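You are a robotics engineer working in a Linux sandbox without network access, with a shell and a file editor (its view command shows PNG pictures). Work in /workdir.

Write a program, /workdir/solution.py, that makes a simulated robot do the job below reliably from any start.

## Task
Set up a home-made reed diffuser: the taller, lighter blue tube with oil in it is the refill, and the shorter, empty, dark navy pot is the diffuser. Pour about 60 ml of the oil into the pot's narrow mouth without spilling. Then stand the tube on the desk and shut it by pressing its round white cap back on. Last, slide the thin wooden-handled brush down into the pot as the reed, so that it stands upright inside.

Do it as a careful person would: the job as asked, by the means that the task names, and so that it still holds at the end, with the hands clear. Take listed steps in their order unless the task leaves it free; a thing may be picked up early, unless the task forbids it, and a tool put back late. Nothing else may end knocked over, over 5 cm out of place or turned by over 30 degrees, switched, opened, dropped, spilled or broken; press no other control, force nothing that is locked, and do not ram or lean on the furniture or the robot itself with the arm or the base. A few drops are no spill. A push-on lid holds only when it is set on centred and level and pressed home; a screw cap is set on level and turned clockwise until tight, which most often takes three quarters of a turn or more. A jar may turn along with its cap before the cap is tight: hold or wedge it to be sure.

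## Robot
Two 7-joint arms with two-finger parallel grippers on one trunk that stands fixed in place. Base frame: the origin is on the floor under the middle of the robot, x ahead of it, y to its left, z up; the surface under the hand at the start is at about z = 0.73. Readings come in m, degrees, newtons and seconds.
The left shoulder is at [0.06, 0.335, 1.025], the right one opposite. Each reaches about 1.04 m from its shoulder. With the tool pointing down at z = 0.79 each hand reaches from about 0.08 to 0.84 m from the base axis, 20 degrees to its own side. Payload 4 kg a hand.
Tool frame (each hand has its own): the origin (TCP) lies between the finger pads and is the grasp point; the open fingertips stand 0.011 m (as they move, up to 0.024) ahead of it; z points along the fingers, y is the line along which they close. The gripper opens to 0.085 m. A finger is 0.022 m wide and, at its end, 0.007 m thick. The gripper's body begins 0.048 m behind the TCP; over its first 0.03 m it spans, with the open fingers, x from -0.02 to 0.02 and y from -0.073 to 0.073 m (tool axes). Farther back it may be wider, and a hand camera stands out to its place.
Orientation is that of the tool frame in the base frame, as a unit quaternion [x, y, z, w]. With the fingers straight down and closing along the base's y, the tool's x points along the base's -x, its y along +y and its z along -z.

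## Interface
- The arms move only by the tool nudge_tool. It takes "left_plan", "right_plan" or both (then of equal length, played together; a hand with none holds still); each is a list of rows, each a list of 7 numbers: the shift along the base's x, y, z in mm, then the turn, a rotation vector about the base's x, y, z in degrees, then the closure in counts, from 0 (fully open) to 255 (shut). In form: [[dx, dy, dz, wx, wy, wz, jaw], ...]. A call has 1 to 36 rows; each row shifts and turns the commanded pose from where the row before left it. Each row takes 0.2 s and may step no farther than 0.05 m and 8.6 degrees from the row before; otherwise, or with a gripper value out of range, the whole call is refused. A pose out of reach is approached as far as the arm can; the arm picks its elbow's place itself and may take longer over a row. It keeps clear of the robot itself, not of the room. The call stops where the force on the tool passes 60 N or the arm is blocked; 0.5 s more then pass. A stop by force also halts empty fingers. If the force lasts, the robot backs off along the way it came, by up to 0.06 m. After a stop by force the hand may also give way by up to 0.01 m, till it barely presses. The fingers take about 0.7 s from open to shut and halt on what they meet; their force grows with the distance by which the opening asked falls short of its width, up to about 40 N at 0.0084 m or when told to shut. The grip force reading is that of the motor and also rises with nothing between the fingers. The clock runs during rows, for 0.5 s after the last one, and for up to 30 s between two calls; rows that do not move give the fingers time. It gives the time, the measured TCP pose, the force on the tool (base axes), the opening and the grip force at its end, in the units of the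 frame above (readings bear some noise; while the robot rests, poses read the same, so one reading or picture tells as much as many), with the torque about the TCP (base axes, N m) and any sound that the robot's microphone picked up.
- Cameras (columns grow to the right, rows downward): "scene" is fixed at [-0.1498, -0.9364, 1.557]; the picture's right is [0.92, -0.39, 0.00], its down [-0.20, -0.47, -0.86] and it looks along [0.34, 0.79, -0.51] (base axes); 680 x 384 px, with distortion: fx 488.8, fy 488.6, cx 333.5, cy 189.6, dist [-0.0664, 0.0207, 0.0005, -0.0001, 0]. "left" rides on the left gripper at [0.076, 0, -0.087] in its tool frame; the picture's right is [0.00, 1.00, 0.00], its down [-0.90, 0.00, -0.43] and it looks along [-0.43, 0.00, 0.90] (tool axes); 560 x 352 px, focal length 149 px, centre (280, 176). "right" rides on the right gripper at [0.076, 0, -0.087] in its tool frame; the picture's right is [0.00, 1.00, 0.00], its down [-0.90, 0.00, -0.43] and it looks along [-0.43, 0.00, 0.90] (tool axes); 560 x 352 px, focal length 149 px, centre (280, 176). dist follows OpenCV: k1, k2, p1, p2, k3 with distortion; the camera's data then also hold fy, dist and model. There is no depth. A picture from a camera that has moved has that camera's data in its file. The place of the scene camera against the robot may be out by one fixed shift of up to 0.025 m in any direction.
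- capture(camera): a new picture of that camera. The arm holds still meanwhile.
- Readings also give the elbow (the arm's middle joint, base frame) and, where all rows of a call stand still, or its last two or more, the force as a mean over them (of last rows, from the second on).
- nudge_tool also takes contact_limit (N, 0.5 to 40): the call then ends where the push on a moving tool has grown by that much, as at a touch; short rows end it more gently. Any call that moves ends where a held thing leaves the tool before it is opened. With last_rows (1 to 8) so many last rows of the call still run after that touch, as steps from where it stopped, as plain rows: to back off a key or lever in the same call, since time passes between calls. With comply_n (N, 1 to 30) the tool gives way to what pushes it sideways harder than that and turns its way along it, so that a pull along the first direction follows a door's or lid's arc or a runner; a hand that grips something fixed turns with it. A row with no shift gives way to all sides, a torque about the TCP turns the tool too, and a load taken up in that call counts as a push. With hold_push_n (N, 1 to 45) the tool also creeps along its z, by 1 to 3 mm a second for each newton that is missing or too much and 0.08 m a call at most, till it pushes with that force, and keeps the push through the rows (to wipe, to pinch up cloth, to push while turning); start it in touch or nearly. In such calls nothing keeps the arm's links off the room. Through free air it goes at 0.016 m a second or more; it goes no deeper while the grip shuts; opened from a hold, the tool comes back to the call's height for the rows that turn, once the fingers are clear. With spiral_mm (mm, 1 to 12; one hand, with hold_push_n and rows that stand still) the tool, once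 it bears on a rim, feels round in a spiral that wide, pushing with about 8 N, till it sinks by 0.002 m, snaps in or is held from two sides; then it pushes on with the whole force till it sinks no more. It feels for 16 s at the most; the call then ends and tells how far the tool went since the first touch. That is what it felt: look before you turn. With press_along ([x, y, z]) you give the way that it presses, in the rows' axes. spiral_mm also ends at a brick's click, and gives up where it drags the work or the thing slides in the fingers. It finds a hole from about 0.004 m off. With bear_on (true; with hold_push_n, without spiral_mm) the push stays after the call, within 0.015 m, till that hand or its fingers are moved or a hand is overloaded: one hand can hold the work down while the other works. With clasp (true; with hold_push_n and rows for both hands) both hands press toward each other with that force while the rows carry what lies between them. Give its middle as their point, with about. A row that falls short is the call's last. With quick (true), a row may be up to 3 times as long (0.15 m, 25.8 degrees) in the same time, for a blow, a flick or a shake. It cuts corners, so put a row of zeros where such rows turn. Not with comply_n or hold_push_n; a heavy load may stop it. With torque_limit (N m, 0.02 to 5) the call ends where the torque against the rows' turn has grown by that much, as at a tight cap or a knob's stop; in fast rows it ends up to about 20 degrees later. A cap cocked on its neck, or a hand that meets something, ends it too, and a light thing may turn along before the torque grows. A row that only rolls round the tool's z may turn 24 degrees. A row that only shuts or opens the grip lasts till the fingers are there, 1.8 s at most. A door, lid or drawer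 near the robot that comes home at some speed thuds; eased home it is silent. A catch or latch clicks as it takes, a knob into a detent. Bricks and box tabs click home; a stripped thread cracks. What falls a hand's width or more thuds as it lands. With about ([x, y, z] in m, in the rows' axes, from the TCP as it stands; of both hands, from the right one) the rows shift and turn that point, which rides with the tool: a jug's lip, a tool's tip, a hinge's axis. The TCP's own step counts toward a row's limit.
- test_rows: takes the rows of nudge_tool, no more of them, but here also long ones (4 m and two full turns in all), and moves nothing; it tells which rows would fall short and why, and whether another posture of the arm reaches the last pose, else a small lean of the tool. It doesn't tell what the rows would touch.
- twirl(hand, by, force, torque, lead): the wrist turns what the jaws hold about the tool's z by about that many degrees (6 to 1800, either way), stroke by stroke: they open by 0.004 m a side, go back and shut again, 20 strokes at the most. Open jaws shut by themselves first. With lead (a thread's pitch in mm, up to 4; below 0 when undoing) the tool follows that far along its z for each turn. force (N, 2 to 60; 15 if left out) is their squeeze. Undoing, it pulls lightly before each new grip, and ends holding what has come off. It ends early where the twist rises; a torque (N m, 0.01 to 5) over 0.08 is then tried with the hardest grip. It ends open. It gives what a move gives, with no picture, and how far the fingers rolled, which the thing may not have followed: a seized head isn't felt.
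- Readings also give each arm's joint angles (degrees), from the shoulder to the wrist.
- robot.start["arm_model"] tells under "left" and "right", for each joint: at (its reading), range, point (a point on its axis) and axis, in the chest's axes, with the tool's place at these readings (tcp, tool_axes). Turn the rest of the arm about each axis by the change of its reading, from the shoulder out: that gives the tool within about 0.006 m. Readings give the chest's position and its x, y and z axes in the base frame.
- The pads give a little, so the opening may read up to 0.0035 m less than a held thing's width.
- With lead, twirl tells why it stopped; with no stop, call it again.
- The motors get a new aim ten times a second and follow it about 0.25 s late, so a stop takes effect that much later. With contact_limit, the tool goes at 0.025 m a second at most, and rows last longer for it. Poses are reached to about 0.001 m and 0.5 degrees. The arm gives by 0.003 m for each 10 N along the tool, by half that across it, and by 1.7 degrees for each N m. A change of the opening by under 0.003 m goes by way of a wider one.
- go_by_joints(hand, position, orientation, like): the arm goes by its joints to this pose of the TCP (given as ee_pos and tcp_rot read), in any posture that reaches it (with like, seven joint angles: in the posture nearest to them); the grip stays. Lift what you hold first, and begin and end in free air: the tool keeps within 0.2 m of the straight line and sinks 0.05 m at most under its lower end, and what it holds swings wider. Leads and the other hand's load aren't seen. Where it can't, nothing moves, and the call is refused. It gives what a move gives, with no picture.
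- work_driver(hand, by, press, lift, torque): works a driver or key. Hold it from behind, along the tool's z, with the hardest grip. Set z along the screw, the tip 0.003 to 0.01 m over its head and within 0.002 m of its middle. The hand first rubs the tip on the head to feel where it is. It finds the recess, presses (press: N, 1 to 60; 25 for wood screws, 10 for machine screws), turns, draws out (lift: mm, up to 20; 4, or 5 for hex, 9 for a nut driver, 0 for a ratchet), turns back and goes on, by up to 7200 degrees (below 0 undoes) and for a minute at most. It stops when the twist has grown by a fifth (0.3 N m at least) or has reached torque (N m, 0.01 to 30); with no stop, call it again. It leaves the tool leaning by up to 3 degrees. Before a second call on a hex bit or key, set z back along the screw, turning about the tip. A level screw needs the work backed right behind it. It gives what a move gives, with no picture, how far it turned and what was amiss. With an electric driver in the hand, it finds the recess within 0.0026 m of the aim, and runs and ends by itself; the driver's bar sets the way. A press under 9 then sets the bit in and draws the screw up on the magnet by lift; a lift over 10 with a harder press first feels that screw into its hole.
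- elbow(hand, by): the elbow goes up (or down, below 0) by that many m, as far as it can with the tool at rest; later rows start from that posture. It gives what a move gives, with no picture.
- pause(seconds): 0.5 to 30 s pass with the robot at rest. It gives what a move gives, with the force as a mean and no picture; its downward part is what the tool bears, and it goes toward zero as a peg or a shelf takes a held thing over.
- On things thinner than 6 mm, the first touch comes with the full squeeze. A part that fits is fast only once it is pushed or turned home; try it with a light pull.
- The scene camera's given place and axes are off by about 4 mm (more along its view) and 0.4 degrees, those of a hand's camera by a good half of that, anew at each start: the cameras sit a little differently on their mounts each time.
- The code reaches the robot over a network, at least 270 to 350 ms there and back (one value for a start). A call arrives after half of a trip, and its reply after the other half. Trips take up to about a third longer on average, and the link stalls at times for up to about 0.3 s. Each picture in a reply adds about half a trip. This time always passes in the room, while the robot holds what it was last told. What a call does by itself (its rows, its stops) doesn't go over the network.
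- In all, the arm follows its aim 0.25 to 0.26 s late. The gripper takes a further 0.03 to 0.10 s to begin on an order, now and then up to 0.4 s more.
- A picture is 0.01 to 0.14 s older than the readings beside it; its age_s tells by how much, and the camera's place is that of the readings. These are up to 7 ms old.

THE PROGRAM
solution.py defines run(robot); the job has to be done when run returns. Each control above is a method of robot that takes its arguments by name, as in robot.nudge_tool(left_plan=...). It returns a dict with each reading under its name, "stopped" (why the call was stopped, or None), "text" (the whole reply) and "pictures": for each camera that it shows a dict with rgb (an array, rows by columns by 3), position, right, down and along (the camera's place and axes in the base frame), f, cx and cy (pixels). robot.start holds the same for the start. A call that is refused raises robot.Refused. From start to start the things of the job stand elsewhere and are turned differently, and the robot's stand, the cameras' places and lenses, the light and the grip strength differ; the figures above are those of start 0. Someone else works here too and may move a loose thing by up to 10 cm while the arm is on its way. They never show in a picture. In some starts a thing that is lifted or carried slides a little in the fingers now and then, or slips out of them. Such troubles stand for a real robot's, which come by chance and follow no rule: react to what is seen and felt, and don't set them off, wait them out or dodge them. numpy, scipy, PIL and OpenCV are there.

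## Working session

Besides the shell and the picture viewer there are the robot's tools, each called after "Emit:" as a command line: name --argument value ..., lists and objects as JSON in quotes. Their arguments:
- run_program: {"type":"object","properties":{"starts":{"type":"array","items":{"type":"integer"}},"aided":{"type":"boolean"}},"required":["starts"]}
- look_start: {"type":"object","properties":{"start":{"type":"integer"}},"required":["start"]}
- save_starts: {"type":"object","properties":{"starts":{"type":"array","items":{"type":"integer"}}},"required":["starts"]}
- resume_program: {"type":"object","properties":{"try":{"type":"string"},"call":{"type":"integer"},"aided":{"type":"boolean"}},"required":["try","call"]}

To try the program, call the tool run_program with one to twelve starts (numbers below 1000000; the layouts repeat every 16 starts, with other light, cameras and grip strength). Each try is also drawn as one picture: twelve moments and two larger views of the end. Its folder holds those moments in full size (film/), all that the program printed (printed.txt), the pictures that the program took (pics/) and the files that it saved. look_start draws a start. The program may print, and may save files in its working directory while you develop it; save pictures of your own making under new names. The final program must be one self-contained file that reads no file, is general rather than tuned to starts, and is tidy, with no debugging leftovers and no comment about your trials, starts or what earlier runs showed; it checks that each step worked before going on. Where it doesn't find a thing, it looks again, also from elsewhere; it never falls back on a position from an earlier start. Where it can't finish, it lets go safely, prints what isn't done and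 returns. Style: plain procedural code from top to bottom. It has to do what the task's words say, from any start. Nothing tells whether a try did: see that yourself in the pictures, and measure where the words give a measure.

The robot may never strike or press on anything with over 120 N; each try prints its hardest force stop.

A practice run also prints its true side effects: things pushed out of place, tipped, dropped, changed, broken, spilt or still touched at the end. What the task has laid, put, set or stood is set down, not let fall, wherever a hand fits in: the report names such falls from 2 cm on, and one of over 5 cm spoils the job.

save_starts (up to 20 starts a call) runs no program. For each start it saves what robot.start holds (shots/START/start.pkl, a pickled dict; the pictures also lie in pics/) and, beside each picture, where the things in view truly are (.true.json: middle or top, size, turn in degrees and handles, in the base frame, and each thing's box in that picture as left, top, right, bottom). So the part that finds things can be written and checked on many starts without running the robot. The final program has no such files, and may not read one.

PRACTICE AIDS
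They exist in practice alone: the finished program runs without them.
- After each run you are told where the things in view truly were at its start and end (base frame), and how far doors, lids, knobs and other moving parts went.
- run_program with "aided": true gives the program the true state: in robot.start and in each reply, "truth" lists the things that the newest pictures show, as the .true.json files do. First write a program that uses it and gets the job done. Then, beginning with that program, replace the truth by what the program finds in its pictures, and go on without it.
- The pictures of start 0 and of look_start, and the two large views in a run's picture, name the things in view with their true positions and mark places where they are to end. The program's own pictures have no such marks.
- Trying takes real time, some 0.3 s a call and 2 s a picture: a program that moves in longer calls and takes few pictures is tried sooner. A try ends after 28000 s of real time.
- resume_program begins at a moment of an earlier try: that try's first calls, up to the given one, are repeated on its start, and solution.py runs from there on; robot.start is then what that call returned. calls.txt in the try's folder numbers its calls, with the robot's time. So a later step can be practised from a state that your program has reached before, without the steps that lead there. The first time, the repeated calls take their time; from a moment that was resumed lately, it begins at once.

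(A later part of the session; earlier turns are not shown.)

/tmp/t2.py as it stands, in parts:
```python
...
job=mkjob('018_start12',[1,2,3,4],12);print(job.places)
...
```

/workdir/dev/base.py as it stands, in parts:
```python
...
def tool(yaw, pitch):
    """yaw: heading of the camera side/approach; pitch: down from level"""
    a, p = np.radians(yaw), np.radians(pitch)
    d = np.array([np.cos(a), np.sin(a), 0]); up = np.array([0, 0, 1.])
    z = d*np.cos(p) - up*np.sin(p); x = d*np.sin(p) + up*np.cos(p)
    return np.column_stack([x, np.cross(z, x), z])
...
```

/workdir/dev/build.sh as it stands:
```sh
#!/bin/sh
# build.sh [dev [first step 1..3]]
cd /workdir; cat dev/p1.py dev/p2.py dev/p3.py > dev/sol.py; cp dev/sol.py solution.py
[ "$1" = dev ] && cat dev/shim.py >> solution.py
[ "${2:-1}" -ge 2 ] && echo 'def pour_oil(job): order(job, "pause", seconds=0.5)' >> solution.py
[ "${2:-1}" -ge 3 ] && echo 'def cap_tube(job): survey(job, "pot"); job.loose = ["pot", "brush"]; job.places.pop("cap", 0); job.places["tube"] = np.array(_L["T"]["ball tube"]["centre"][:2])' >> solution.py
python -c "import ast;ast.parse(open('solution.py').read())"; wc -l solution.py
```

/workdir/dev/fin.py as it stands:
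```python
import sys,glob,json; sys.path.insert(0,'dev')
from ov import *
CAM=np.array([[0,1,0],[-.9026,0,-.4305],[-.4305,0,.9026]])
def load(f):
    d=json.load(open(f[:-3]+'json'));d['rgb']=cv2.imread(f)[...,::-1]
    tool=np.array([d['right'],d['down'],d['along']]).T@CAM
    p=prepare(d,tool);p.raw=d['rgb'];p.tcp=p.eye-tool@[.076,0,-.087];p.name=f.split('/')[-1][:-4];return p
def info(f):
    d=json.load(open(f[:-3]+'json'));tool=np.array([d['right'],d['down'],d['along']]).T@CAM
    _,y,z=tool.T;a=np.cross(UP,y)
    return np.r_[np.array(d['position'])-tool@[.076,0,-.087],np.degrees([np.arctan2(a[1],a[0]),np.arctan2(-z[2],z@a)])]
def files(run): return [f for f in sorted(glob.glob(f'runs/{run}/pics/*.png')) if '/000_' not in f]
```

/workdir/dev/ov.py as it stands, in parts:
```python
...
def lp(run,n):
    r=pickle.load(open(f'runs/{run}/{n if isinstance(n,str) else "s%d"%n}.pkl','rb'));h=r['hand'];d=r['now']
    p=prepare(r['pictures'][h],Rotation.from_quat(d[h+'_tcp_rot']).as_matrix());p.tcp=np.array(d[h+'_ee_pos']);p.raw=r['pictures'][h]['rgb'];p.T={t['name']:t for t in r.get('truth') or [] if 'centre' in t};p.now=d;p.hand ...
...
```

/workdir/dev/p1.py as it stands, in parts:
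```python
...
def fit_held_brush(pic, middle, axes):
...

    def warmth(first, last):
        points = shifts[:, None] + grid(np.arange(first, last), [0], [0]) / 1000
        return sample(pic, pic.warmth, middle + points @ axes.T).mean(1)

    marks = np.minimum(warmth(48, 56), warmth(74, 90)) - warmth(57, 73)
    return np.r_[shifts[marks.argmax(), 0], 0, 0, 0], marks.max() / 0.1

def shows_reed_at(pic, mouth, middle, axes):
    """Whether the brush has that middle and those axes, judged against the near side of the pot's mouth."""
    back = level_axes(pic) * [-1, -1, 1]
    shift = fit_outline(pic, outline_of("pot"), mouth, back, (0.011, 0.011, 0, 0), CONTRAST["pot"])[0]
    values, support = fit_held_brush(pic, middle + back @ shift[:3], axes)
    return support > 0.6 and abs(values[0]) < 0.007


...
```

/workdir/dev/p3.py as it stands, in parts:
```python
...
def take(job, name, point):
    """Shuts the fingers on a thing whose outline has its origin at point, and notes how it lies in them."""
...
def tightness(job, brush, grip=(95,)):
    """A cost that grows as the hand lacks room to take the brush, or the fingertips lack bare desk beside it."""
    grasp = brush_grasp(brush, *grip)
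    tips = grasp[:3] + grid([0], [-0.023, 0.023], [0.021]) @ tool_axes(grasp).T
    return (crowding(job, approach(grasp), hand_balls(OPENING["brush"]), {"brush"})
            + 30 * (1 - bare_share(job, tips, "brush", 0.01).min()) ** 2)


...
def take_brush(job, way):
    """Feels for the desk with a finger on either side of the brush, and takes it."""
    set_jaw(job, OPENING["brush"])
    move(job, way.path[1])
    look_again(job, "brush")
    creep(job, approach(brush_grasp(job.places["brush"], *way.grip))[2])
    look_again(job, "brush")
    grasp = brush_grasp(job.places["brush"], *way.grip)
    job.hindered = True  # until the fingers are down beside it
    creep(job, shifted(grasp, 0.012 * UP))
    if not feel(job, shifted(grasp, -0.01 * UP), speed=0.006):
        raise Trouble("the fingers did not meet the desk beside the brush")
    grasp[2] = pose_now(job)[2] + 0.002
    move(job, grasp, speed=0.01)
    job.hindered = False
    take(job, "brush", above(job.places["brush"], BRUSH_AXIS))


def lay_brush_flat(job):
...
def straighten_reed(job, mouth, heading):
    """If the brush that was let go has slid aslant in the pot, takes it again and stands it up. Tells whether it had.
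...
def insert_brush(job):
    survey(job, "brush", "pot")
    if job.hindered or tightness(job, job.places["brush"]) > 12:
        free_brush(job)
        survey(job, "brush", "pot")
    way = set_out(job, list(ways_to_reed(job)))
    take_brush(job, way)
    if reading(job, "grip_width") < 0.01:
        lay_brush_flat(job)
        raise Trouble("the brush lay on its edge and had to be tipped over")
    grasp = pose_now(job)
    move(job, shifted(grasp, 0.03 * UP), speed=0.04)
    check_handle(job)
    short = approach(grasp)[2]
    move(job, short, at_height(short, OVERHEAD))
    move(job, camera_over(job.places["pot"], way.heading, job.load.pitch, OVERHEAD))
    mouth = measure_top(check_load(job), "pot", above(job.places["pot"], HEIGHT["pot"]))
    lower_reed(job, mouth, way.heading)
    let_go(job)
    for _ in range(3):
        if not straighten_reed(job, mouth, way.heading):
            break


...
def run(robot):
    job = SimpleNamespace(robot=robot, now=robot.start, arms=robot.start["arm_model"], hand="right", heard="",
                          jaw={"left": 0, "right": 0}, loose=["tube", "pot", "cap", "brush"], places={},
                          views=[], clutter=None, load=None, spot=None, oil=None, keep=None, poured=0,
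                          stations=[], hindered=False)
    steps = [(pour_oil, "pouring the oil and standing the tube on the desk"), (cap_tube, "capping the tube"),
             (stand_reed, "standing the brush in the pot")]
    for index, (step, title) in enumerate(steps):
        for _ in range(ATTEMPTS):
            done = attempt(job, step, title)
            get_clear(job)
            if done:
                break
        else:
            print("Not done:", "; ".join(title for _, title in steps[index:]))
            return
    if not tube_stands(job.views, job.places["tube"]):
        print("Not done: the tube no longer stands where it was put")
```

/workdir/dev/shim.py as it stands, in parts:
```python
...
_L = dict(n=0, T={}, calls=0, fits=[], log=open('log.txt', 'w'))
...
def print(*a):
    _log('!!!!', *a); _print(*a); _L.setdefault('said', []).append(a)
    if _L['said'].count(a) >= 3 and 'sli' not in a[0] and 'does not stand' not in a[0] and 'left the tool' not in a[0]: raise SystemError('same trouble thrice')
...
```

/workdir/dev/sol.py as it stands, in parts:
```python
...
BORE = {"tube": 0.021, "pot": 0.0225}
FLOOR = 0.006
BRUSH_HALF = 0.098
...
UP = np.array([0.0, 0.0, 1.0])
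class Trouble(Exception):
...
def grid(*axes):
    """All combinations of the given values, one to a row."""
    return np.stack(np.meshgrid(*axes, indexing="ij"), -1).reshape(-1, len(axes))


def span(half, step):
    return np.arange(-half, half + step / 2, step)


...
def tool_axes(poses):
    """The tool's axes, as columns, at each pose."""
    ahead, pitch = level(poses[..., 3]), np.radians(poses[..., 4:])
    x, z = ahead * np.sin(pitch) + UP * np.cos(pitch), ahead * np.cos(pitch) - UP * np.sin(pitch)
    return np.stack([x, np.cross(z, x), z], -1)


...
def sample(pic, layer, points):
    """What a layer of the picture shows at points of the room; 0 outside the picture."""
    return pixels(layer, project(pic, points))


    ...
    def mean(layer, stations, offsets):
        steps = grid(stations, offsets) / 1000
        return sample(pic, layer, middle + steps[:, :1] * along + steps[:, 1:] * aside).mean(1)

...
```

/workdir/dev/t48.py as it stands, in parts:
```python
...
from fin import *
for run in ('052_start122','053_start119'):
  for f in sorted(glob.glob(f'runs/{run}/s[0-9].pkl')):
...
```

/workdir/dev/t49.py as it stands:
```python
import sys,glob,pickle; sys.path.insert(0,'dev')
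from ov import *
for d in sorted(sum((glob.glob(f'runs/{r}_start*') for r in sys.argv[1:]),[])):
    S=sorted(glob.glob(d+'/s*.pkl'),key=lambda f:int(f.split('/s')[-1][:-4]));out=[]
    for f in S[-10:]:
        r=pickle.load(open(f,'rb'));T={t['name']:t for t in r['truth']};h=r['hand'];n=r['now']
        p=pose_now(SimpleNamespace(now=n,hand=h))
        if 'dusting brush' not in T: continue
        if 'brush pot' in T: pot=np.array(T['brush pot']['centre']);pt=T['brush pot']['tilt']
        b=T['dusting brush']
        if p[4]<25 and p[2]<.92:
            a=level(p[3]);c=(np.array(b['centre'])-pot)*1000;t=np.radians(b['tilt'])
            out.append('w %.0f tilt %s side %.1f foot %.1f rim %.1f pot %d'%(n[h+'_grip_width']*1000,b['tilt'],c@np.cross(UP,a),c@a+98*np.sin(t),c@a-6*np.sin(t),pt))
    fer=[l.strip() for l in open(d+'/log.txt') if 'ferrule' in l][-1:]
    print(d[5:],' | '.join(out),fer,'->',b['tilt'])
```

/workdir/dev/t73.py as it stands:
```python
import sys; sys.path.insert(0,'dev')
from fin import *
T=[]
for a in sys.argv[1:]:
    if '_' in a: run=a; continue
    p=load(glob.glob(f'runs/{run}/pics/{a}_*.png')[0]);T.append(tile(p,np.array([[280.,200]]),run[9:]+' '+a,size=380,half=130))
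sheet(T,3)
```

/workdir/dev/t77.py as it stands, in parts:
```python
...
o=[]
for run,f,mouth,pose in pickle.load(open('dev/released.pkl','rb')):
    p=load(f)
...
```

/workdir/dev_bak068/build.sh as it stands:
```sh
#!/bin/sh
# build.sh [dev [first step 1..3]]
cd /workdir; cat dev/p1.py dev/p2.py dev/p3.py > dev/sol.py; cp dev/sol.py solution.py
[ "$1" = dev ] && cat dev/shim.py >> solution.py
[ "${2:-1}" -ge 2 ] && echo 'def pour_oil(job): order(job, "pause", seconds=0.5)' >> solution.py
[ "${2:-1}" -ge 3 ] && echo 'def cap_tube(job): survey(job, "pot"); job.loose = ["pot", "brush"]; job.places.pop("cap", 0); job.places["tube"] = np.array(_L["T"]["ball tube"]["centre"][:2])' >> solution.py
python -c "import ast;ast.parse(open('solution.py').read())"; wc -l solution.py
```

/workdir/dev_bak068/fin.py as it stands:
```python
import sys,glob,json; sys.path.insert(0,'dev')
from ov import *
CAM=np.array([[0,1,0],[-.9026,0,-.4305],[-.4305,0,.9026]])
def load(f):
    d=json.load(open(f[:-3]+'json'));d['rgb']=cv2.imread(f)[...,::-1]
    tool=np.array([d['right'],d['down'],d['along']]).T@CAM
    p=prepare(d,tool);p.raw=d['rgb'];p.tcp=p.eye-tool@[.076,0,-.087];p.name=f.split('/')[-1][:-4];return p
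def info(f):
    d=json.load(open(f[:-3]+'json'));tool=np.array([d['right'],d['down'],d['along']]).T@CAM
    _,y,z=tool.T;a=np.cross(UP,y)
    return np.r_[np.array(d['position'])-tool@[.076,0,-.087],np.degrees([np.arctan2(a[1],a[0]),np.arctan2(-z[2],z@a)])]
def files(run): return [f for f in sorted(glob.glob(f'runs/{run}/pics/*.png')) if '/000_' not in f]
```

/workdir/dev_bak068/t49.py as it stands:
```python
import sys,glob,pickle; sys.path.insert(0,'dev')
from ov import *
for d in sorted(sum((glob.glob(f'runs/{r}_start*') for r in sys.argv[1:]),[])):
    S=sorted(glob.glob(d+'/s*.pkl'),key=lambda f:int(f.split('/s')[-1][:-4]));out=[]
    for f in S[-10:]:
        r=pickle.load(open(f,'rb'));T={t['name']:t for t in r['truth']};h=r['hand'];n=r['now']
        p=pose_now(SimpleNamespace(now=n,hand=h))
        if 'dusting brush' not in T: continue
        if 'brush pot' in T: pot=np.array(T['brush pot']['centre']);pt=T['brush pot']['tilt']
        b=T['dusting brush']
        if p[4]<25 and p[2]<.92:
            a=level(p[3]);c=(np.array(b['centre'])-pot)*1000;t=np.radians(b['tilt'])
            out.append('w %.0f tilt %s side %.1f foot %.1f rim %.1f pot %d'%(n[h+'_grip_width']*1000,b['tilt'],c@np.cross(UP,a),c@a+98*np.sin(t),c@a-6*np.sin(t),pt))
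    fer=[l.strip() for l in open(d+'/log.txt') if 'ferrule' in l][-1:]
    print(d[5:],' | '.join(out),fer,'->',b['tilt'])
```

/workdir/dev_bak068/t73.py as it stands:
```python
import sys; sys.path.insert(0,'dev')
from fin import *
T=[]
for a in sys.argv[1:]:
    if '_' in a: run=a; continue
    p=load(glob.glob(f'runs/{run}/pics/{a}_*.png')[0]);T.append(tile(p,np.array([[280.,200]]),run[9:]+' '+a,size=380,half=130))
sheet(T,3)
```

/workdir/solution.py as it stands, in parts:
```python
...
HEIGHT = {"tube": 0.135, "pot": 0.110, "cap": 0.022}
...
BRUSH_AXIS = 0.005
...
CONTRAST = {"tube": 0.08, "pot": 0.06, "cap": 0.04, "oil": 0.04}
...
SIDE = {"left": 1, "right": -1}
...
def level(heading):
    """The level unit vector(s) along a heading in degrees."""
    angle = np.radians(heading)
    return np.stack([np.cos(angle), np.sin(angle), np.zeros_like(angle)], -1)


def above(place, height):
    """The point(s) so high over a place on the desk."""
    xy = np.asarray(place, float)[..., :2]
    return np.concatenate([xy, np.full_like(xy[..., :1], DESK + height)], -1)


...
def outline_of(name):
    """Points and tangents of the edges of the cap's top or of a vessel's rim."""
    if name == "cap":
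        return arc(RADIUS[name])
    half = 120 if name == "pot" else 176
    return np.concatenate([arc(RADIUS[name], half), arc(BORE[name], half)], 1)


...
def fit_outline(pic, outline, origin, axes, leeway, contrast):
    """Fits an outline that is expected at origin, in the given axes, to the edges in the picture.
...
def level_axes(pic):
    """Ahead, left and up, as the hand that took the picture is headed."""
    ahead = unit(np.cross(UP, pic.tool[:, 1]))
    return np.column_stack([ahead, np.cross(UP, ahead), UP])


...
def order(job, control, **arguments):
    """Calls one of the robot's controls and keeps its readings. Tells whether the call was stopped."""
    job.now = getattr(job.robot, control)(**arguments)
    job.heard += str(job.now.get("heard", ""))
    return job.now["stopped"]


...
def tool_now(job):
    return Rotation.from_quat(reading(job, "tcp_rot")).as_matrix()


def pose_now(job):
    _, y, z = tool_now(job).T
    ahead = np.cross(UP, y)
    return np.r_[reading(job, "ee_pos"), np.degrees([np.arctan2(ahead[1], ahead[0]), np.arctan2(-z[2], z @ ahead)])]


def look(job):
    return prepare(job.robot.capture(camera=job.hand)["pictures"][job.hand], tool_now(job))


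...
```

```bash
cd /workdir && cat > dev/e47.py <<'E'
s=open('dev/p3.py').read()
s=s.replace('''    job.hindered = True  # until the fingers are down beside it
''','''    job.missed = job.places["brush"]  # until the fingers are shut on it
''').replace('''    job.hindered = False
    take(job, "brush", above(job.places["brush"], BRUSH_AXIS))
''','''    take(job, "brush", above(job.places["brush"], BRUSH_AXIS))
    job.missed = None
''').replace('''    if job.hindered or tightness(job, job.places["brush"]) > 12:
''','''    missed_here = job.missed is not None and np.linalg.norm((job.places["brush"] - job.missed)[:2]) < 0.02
    if missed_here or tightness(job, job.places["brush"]) > 12:
''').replace('hindered=False','missed=None')
assert 'hindered' not in s
open('dev/p3.py','w').write(s)
E
python dev/e47.py; cat > dev/stub_straighten.py <<'E'
def pour_oil(job):
    order(job, "pause", seconds=0.5)
    job.hand = min(SIDE, key=lambda h: job.now[h + "_ee_pos"][2]); job.jaw[job.hand] = 138
    here = pose_now(job); pic = look(job)
    g = above(here[:3] + tool_now(job)[:, 2] * .021 + .021 * level(here[3]), HEIGHT['pot'])
    back = level_axes(pic) * [-1, -1, 1]
    mouth = g + back @ fit_outline(pic, outline_of('pot'), g, back, (.011, .011, 0, 0), CONTRAST['pot'])[0][:3]
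    mouth[:2] = _L['T']['brush pot']['centre'][:2]
    for _ in range(3):
        if not straighten_reed(job, mouth, here[3]): break
    job.places['tube'] = here
def cap_tube(job): pass
def stand_reed(job): pass
def tube_stands(*a): return True
E
dev/build.sh dev; cat dev/stub_straighten.py >> solution.py
```

```text
1438 solution.py
```

Emit:
resume_program --try "068_start181" --call 125 --aided true

```text
start 181: the program ran to its end; ended at 370 s after 20 calls; force stops 0; side effects: none; picture: runs/069_start181/film.png
truly, at the start (base frame, m): ball tube middle [0.417, -0.045, 0.797], turned -155.0 degrees; brush pot middle [0.52, 0.017, 0.785], turned 85.0 degrees; dusting brush middle [0.4, -0.222, 0.734], turned -180.0 degrees; brush pot top [0.52, 0.017, 0.736], turned 85.0 degrees; sponge middle [0.545, 0.13, 0.746]; mug middle [0.57, 0.3, 0.777], turned -140.0 degrees; ball tube cap middle [0.35, -0.15, 0.741], turned 180.0 degrees; plastic tub middle [0.817, 0.012, 0.956], turned 180.0 degrees; table tennis ball middle [0.585, -0.18, 0.754], turned 179.0 degrees; table tennis ball middle [0.57, -0.115, 0.754], turned -15.0 degrees; table tennis ball middle [0.598, -0.07, 0.754], turned -112.0 degrees
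truly, at the end (base frame, m): ball tube middle [0.386, 0.019, 0.797], turned -157.0 degrees; brush pot middle [0.52, 0.017, 0.785], turned 85.0 degrees; dusting brush middle [0.519, -0.003, 0.834], turned 171.0 degrees; ball tube cap middle [0.386, 0.019, 0.868], turned 180.0 degrees; plastic tub middle [0.817, 0.012, 0.956], turned 180.0 degrees; table tennis ball middle [0.57, -0.115, 0.754], turned -15.0 degrees; table tennis ball middle [0.598, -0.07, 0.754], turned -112.0 degrees; table tennis ball middle [0.585, -0.18, 0.754], turned 179.0 degrees; table tennis ball middle [0.65, -0.065, 0.754], turned 151.0 degrees; table tennis ball middle [0.64, -0.125, 0.754], turned 82.0 degrees; ball tray middle [0.61, -0.13, 0.746], turned 180.0 degrees; cracked ball middle [0.646, -0.197, 0.751], turned -83.0 degrees; wooden riser middle [0.817, 0.012, 0.809], turned 180.0 degrees; sponge middle [0.545, 0.13, 0.746]; usb stick middle [0.586, -0.325, 0.734], turned -110.0 degrees
```

```bash
cd /workdir && sed 's/q \[[^]]*\]//' runs/069_start181/log.txt | cut -c1-170; python dev/t49.py 069
```

```text
  c1 t330 pause r [517.4 -29.8 897.   89.9   7.2] w39.0 F [0.06, 0.43, -0.24]   
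  pic 1
     fit0 pic1 [-5.2 -0.8 -0.  -0. ] sup 0.58 cpu 0.2
  c3 t334 pause r [517.4 -29.7 897.   89.9   7.2] w39.0 F [-0.1, -0.01, -0.02]   
  pic 2
     fit1 pic2 [-0.1 -3.3 -0.  -0. ] sup 0.56 cpu 0.2
     ferrule -0.5 sup 1.09
  c5 t339 nudge r [519.5  41.3 885.6  90.1  30.7] w39.0 F [0.7, -1.2, -0.5]   
  c6 t341 nudge r [519.3  41.5 885.7  90.1  30.7] w18.8 F [0.2, 0.01, 0.0]   
  c7 t343 nudge r [519.7  43.4 889.4  90.3  30.7] w18.8 F [0.2, 0.3, 0.5]   
  c8 t347 nudge r [519.9 -18.  902.3  89.7   4.7] w18.8 F [0.6, -0.9, 0.8]   
  c9 t351 nudge r [519.6 -18.7 890.2  89.7   4.8] w18.8 F [-0.4, 0.2, 1.7]   STOP stopped in row 14 (right hand): the force on the tool changed by as much as was asked; t
  pic 3
     ferrule -3.0 sup 1.53
     load brush [-57.8   0.7  22. ] pitch 97.7 slid 3.0 tilt -92.9 at [520.6  -1.5 830.8] TRUE [0.519, -0.002, 0.834] tilt 5
  c11 t353 nudge r [519.6 -18.7 890.2  89.7   4.7] w39.4 F [-0.03, 0.28, 0.05]   
  c12 t356 pause r [519.6 -18.7 890.2  89.7   4.7] w39.4 F [0.09, -0.06, 0.05]   
  pic 4
     fit2 pic4 [-0.4 -3.3 -0.  -0. ] sup 0.68 cpu 0.2
     ferrule -11.5 sup 0.02
  c14 t359 nudge r [519.7 -73.  894.6  89.6   4.6] w39.4 F [-0.2, 0.3, 0.0]   
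  c15 t363 nudge r [ 518.9  -73.2 1100.5   89.5   60.2] w39.4 F [0.1, 0.1, -0.3]   
  c16 t364 nudge r [ 518.6  -73.  1100.5   89.6   60.2] w85.0 F [0.03, -0.23, 0.12]   
  c17 t366 nudge r [ 518.7  -73.1 1099.7   89.6   60.2] w85.0 F [-0.6, 0.0, -0.2]   
  c18 t367 nudge r [ 518.7  -73.1 1099.6   89.6   60.2] w85.0 F [0.18, -0.09, -0.01]   
  c19 t368 nudge r [ 518.6  -73.  1100.5   89.6   60.2] w85.0 F [-0.2, -0.2, 1.0]   
  c20 t370 nudge r [ 518.6  -73.  1100.5   89.6   60.2] w85.0 F [0.02, -0.05, 0.07]   
069_start181 w 39 tilt 22 side -2.0 foot 50.7 rim 11.8 pot 0 | w 39 tilt 22 side -2.0 foot 50.7 rim 11.8 pot 0 | w 19 tilt 5 side 0.9 foot -10.5 rim -19.5 pot 0 | w 39 tilt 5 side 0.9 foot -11.5 rim -20.5 pot 0 ['ferrule -11.5 sup 0.02'] -> 5
```

```bash
cd /workdir && tail -26 runs/068_start175/calls.txt; ls runs/068_start175/pics | tail -16
```

```text
185 475.3 s nudge_tool
186 479.6 s nudge_tool
187 483.3 s nudge_tool
188 483.6 s capture
189 485.4 s nudge_tool
190 485.7 s capture
191 487.5 s nudge_tool
192 489.4 s nudge_tool
193 491.0 s nudge_tool
194 493.6 s nudge_tool
195 497.9 s nudge_tool
196 498.3 s capture
197 500.1 s nudge_tool
198 502.3 s nudge_tool
199 504.9 s nudge_tool
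200 506.8 s nudge_tool
201 511.6 s go_by_joints
202 512.0 s capture
203 516.4 s go_by_joints
204 516.7 s capture
205 519.5 s go_by_joints
206 520.0 s capture
207 522.6 s go_by_joints
208 522.9 s capture
209 529.5 s nudge_tool
210 530.9 s nudge_tool
222_left.json
222_left.png
227_left.json
227_left.png
229_left.json
229_left.png
235_left.json
235_left.png
242_left.json
242_left.png
244_right.json
244_right.png
246_right.json
246_right.png
248_left.json
248_left.png
```

Emit:
resume_program --try "068_start175" --call 189 --aided true

```text
start 175: the program ran to its end; ended at 503 s after 11 calls; force stops 0; side effects: none; picture: runs/070_start175/film.png
truly, at the start (base frame, m): ball tube middle [0.489, -0.079, 0.797], turned -66.0 degrees; brush pot middle [0.45, 0.331, 0.785], turned -115.0 degrees; dusting brush middle [0.4, -0.222, 0.734], turned -180.0 degrees; brush pot top [0.45, 0.331, 0.736], turned -115.0 degrees; sponge middle [0.545, 0.13, 0.746]; mug middle [0.57, 0.3, 0.777], turned -140.0 degrees; ball tube cap middle [0.35, -0.15, 0.741], turned 180.0 degrees; table tennis ball middle [0.57, -0.115, 0.754], turned -15.0 degrees; table tennis ball middle [0.585, -0.18, 0.754], turned 179.0 degrees; table tennis ball middle [0.598, -0.07, 0.754], turned -112.0 degrees; table tennis ball middle [0.64, -0.125, 0.754], turned 82.0 degrees; ball tray middle [0.61, -0.13, 0.746], turned 180.0 degrees; cracked ball middle [0.646, -0.197, 0.751], turned -83.0 degrees; table tennis ball middle [0.65, -0.065, 0.754], turned 151.0 degrees
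truly, at the end (base frame, m): ball tube middle [0.478, -0.008, 0.797], turned -67.0 degrees; brush pot middle [0.45, 0.331, 0.785], turned -115.0 degrees; dusting brush middle [0.447, 0.312, 0.833], turned 165.0 degrees; brush pot top [0.45, 0.331, 0.736], turned -115.0 degrees; ball tube cap middle [0.478, -0.008, 0.868], turned -179.0 degrees; mug middle [0.57, 0.3, 0.777], turned -140.0 degrees; sponge middle [0.545, 0.13, 0.746]
```

```bash
cd /workdir && sed 's/q \[[^]]*\]//' runs/070_start175/log.txt | cut -c1-170 | head -9; python dev/t49.py 070; python dev/t73.py 068_start175 229 070_start175 $(ls runs/070_start175/pics | grep png | tail -1 | cut -c1-3)
```

```text
  c1 t487 pause r [ 400.4 -580.1 1100.2    0.    89.8] w85.2 F [0.05, -0.08, 0.05]   
  pic 1
     fit0 pic1 [5.3 0.3 0.  0. ] sup 0.75 cpu 0.2
  c3 t490 pause l [441.6 292.3 893.   75.1  16.9] w39.1 F [0.08, -0.11, 0.03]   
  pic 2
     fit1 pic2 [3.7 2.2 0.  0. ] sup 0.75 cpu 0.1
     ferrule 4.0 sup 0.52
  c5 t493 nudge l [427.9 240.5 908.4  74.9  17. ] w39.1 F [0.8, -0.3, -0.4]   
  c6 t496 nudge l [ 427.2  241.5 1099.8   75.    60. ] w39.1 F [-0.6, -0.8, 0.4]   
070_start175 w 39 tilt 9 side -2.0 foot -3.8 rim -20.1 pot 0 | w 39 tilt 9 side -2.0 foot -3.8 rim -20.1 pot 0 ['ferrule 4.0 sup 0.52'] -> 9
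```

View /workdir/dev/v.png

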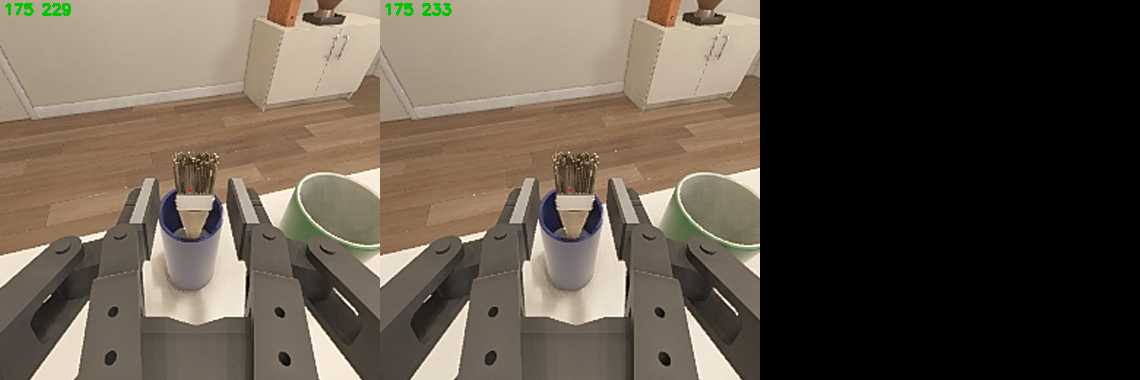

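```bash
cd /workdir && cat > dev/t78.py <<'E'
import sys; sys.path.insert(0,'dev')
from fin import *
import pickle
def fitb(pic, middle, axes, mode):
    shifts = grid(span(0.02, 0.0005), span(0.003, 0.0015), [0.003])
    def warmth(first, last, L=pic.warmth):
        points = shifts[:, None] + grid(np.arange(first, last), [0], [0]) / 1000
        return sample(pic, L, middle + points @ axes.T).mean(1)
    L=[pic.warmth,np.maximum(pic.warmth,0),np.abs(pic.warmth)][mode]
    marks = np.minimum(warmth(48, 56), warmth(74, 90)) - warmth(57, 73, L)
    return shifts[marks.argmax(), 0], marks.max() / 0.1
R=pickle.load(open('dev/released.pkl','rb'))
for r in ('050_start122','051_start119','053_start119','061_start122'):
    for s in sorted(glob.glob(f'runs/{r}/s*.pkl')):
        p=lp(r,s.split('/')[-1][:-4])
        if p.T.get('dusting brush',{}).get('tilt',0)==21 and p.tcp[2]<.92 and 'brush pot' in p.T:
            R.append((r,p,above(p.T['brush pot']['centre'],.11),pose_now(SimpleNamespace(now=p.now,hand=p.hand))));break
for run,f,mouth,pose in R:
    p=load(f) if isinstance(f,str) else f
    side=1 if sample(p,p.blue,mouth+BORE['pot']*level(pose[3]+span(45,5))-.008*UP).mean()<.42 else -1
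    axes=tool_axes(np.r_[mouth,pose[3],-side*21])*[1,-1,-1]
    middle=above(mouth,FLOOR)+side*.02*level(pose[3])+BRUSH_HALF*axes[:,0]
    o=[];big=0
    for mode in range(3):
        fits=np.array([fitb(p,middle+level_axes(p)@d,axes,mode) for d in grid([-.003,0,.003],[-.003,0,.003],[0])])
        sup=fits[:,1]*(np.abs(fits[:,0])<.007);big=max(big,sup.max())
        o.append('hits %d max %.2f mid %5.1f %.2f'%((sup>.6).sum(),sup.max(),fits[4,0]*1000,fits[4,1]))
    if big>.45 or not isinstance(f,str): print(run[:3],run[9:],getattr(p,'name','')[:3],side,' | '.join(o))
E
python dev/t78.py
```

```text
055 122 159 1 hits 0 max 0.49 mid -20.0 0.73 | hits 0 max 0.00 mid -20.0 0.12 | hits 0 max 0.00 mid -20.0 0.12
055 122 161 1 hits 4 max 1.14 mid  -1.0 1.14 | hits 4 max 1.14 mid  -1.0 1.14 | hits 4 max 1.14 mid  -1.0 1.14
055 122 162 1 hits 5 max 1.10 mid  -1.0 1.10 | hits 5 max 1.10 mid  -1.0 1.10 | hits 5 max 1.10 mid  -1.0 1.10
056 125 164 1 hits 0 max 0.54 mid   0.5 0.05 | hits 0 max 0.05 mid   0.5 0.05 | hits 0 max 0.05 mid   0.5 0.05
065 160 171 1 hits 0 max 0.46 mid   3.0 0.01 | hits 0 max 0.01 mid   3.0 0.01 | hits 0 max 0.01 mid   3.0 0.01
066 164 270 1 hits 2 max 0.90 mid  20.0 0.44 | hits 0 max 0.55 mid  20.0 0.21 | hits 0 max 0.20 mid  20.0 0.21
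067 164 592 1 hits 2 max 0.94 mid -20.0 0.57 | hits 0 max 0.55 mid  -3.0 0.55 | hits 0 max 0.55 mid  -3.0 0.55
068 164 199 1 hits 1 max 0.91 mid   3.0 0.19 | hits 0 max 0.19 mid   3.0 0.19 | hits 0 max 0.19 mid   3.0 0.19
068 173 173 1 hits 0 max 0.57 mid -18.0 0.05 | hits 0 max 0.21 mid -18.0 0.05 | hits 0 max 0.21 mid -18.0 0.05
068 175 229 1 hits 0 max 0.54 mid   5.0 0.54 | hits 0 max 0.37 mid   5.0 0.37 | hits 0 max 0.19 mid   5.0 0.19
068 181 156 -1 hits 9 max 1.14 mid  -0.5 1.14 | hits 9 max 1.14 mid  -0.5 1.14 | hits 9 max 1.14 mid  -0.5 1.14
050 122  1 hits 4 max 1.09 mid  12.5 1.04 | hits 3 max 1.09 mid  12.5 1.04 | hits 3 max 1.09 mid  12.5 1.04
051 119  1 hits 6 max 1.45 mid  -3.0 1.29 | hits 6 max 1.41 mid  -3.0 1.25 | hits 6 max 1.38 mid  -3.0 1.20
053 119  1 hits 6 max 1.40 mid  -3.0 1.28 | hits 6 max 1.38 mid  -3.0 1.27 | hits 6 max 1.37 mid  -3.0 1.26
061 122  1 hits 3 max 1.12 mid  12.5 1.05 | hits 3 max 1.12 mid  12.5 1.05 | hits 3 max 1.12 mid  12.5 1.05
```

```bash
cd /workdir && cat > dev/t79.py <<'E'
import sys,re; sys.path.insert(0,'dev')
from fin import *
exec(open('dev/t78.py').read().split("R=pickle")[0])
o=[]
for d in sorted(glob.glob('runs/0[4-6]*/log.txt')):
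    run=d.split('/')[1];n=None
    for l in open(d):
        if l.startswith('  pic'): n=int(l.split()[1])
        m=re.match(r'\s+(load|NOFIT) brush \[([^\]]*)\] pitch (\S+)',l)
        if m:
            try: p=lp(run,n)
            except Exception: continue
            off=np.array(m[2].split(),float)/1000;ax=p.tool@tool_axes(np.array([0,0,0,0,float(m[3])])).T
            o.append((run,n,m[1],*fitb(p,p.tcp+p.tool@off,ax,0),*fitb(p,p.tcp+p.tool@off,ax,2)))
A=np.array([t[3:] for t in o]);print(len(A),'sup0',np.percentile(A[:,1],[0,1,5,50]).round(2).tolist(),'sup2',np.percentile(A[:,3],[0,1,5,50]).round(2).tolist(),'dshift',np.percentile((A[:,2]-A[:,0])*1000,[0,1,5,50,95,99,100]))
for t in o:
    if abs(t[5]-t[3])>.0012 or t[6]<.85: print(t[:3],np.round(np.array(t[3:])*[1000,1,1000,1],2).tolist())
E
python dev/t79.py
```

```text
229 sup0 [-0.02, 0.0, 0.63, 1.46] sup2 [-0.02, 0.0, 0.42, 1.33] dshift [-2.5 -1.5 -1.   0.   0.   0.   1.5]
('041_start71', 52, 'NOFIT') [16.5, 0.16, 16.5, 0.16]
('041_start86', 36, 'load') [0.0, 2.1, -1.0, 0.55]
('041_start87', 64, 'load') [0.0, 2.36, -0.5, 0.41]
('041_start87', 65, 'load') [0.0, 1.57, -2.5, 1.26]
('042_start70', 48, 'load') [0.0, 2.3, 0.0, 0.64]
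('042_start76', 37, 'NOFIT') [-13.5, -0.02, -13.5, -0.02]
('042_start76', 52, 'NOFIT') [-20.0, 0.03, -20.0, 0.03]
('042_start76', 53, 'NOFIT') [-4.0, 0.11, -4.0, 0.11]
('043_start45', 39, 'NOFIT') [-18.0, 0.31, -18.0, 0.31]
('043_start45', 40, 'NOFIT') [-18.0, 0.36, -18.0, 0.36]
('043_start76', 37, 'NOFIT') [6.5, 0.0, 6.5, 0.0]
('043_start76', 38, 'NOFIT') [7.0, 0.0, 7.0, 0.0]
('043_start76', 45, 'load') [0.0, 2.42, -1.0, 0.4]
('054_start116', 53, 'load') [0.0, 1.96, 0.0, 0.53]
('054_start116', 56, 'load') [0.0, 1.85, -2.5, 1.01]
('054_start92', 36, 'NOFIT') [6.5, 0.0, 6.5, 0.0]
('054_start92', 37, 'NOFIT') [8.0, 0.0, 8.0, 0.0]
('059_start129', 11, 'NOFIT') [-4.5, 0.44, -4.5, 0.44]
('059_start129', 12, 'load') [0.0, 0.66, 0.0, 0.66]
('059_start129', 28, 'load') [0.0, 1.83, 0.0, 0.78]
('060_start129', 21, 'load') [0.0, 0.62, 0.0, 0.62]
('060_start129', 23, 'load') [0.5, 1.76, 0.5, 0.82]
('060_start129', 24, 'load') [0.5, 1.67, 0.0, 0.81]
('066_start164', 22, 'load') [-0.5, 1.24, 1.0, 0.92]
('066_start164', 26, 'load') [0.0, 1.84, -1.5, 1.13]
('067_start164', 24, 'load') [0.0, 1.71, -1.5, 1.17]
```

```bash
cd /workdir && sed -i 's/ax,2)))/ax,1)))/' dev/t79.py && python dev/t79.py
```

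```text
229 sup0 [-0.02, 0.0, 0.63, 1.46] sup2 [-0.02, 0.0, 0.63, 1.4] dshift [-2.5 -1.  -0.5  0.   0.   0.4  1. ]
('041_start71', 52, 'NOFIT') [16.5, 0.16, 16.5, 0.16]
('041_start87', 65, 'load') [0.0, 1.57, -2.5, 1.28]
('042_start76', 37, 'NOFIT') [-13.5, -0.02, -13.5, -0.02]
('042_start76', 52, 'NOFIT') [-20.0, 0.03, -20.0, 0.03]
('042_start76', 53, 'NOFIT') [-4.0, 0.11, -4.0, 0.11]
('043_start45', 39, 'NOFIT') [-18.0, 0.31, -18.0, 0.31]
('043_start45', 40, 'NOFIT') [-18.0, 0.36, -18.0, 0.36]
('043_start76', 37, 'NOFIT') [6.5, 0.0, 6.5, 0.0]
('043_start76', 38, 'NOFIT') [7.0, 0.0, 7.0, 0.0]
('054_start92', 36, 'NOFIT') [6.5, 0.0, 6.5, 0.0]
('054_start92', 37, 'NOFIT') [8.0, 0.0, 8.0, 0.0]
('059_start129', 11, 'NOFIT') [-4.5, 0.44, -4.5, 0.44]
('059_start129', 12, 'load') [0.0, 0.66, 0.0, 0.66]
('060_start129', 21, 'load') [0.0, 0.62, 0.0, 0.62]
```

```bash
cd /workdir && cat > dev/e48.py <<'E'
s=open('dev/p1.py').read()
s=s.replace('''    def warmth(first, last):
        points = shifts[:, None] + grid(np.arange(first, last), [0], [0]) / 1000
        return sample(pic, pic.warmth, middle + points @ axes.T).mean(1)

    marks = np.minimum(warmth(48, 56), warmth(74, 90)) - warmth(57, 73)
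''','''    def warmth(first, last, least=-1):
        points = shifts[:, None] + grid(np.arange(first, last), [0], [0]) / 1000
        return sample(pic, np.maximum(pic.warmth, least), middle + points @ axes.T).mean(1)

    marks = np.minimum(warmth(48, 56), warmth(74, 90)) - warmth(57, 73, least=0)
''').replace("return support > 0.6 and abs(values[0]) < 0.007","return support > 0.75 and abs(values[0]) < 0.007")
open('dev/p1.py','w').write(s)
E
python dev/e48.py; dev/build.sh; awk 'length>120' solution.py; grep -c "truth\|_L\b\|open(" solution.py; diff dev/final_v9.py solution.py; cp solution.py dev/final_v10.py; python -m pyflakes solution.py 2>&1 | head
```

```text
1383 solution.py
0
314c314
<     def warmth(first, last):
---
>     def warmth(first, last, least=-1):
316c316
<         return sample(pic, pic.warmth, middle + points @ axes.T).mean(1)
---
>         return sample(pic, np.maximum(pic.warmth, least), middle + points @ axes.T).mean(1)
318c318
<     marks = np.minimum(warmth(48, 56), warmth(74, 90)) - warmth(57, 73)
---
>     marks = np.minimum(warmth(48, 56), warmth(74, 90)) - warmth(57, 73, least=0)
327c327
<     return support > 0.6 and abs(values[0]) < 0.007
---
>     return support > 0.75 and abs(values[0]) < 0.007
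1202c1202
<     job.hindered = True  # until the fingers are shut on it
---
>     job.missed = job.places["brush"]  # until the fingers are shut on it
1209c1209
<     job.hindered = False
---
>     job.missed = None
1288,1293c1288,1300
<     """If the brush that was let go has slid aslant in the pot, takes it again and stands it up."""
<     axes = tool_axes(np.r_[mouth, heading, -REED_SLANT]) * [1, -1, -1]
<     middle = above(mouth, FLOOR) + 0.02 * level(heading) + BRUSH_HALF * axes[:, 0]
<     if not shows_reed_at(look(job), above(mouth, HEIGHT["pot"]), middle, axes):
<         return
<     creep(job, pose_for(middle + BRUSH_GRIP * axes[:, 0], heading, pose_now(job)[4], (0, 0, 0.012)))
---
>     """If the brush that was let go has slid aslant in the pot, takes it again and stands it up. Tells whether it had.
> 
>     It slants toward the hand if it hides the pot's far wall, and else away.
>     """
>     order(job, "pause", seconds=2)
>     pic, mouth = look(job), above(mouth, HEIGHT["pot"])
>     far_wall = mouth + BORE["pot"] * level(heading + span(45, 5)) - 0.008 * UP
>     slant = REED_SLANT if sample(pic, pic.blue, far_wall).mean() < 0.42 else -REED_SLANT
>     axes = tool_axes(np.r_[mouth, heading, -slant]) * [1, -1, -1]
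>     middle = above(mouth, FLOOR) + 0.02 * np.sign(slant) * level(heading) + BRUSH_HALF * axes[:, 0]
>     if not shows_reed_at(pic, mouth, middle, axes):
>         return False
>     creep(job, pose_for(middle + BRUSH_GRIP * axes[:, 0], heading, 10 + max(-slant, 0), (0, 0, 0.012)))
1295c1302
<     job.load.pitch += 90 + REED_SLANT
---
>     job.load.pitch += 90 + slant - 2  # too much lean is safer than too little, with which it would topple
1300a1308
>     return True
1305c1313,1314
<     if job.hindered or tightness(job, job.places["brush"]) > 12:
---
>     missed_here = job.missed is not None and np.linalg.norm((job.places["brush"] - job.missed)[:2]) < 0.02
>     if missed_here or tightness(job, job.places["brush"]) > 12:
1322c1331,1333
<     straighten_reed(job, mouth, way.heading)
---
>     for _ in range(3):
>         if not straighten_reed(job, mouth, way.heading):
>             break
1359c1370
<                           stations=[], hindered=False)
---
>                           stations=[], missed=None)
python3.13: No module named pyflakes
```

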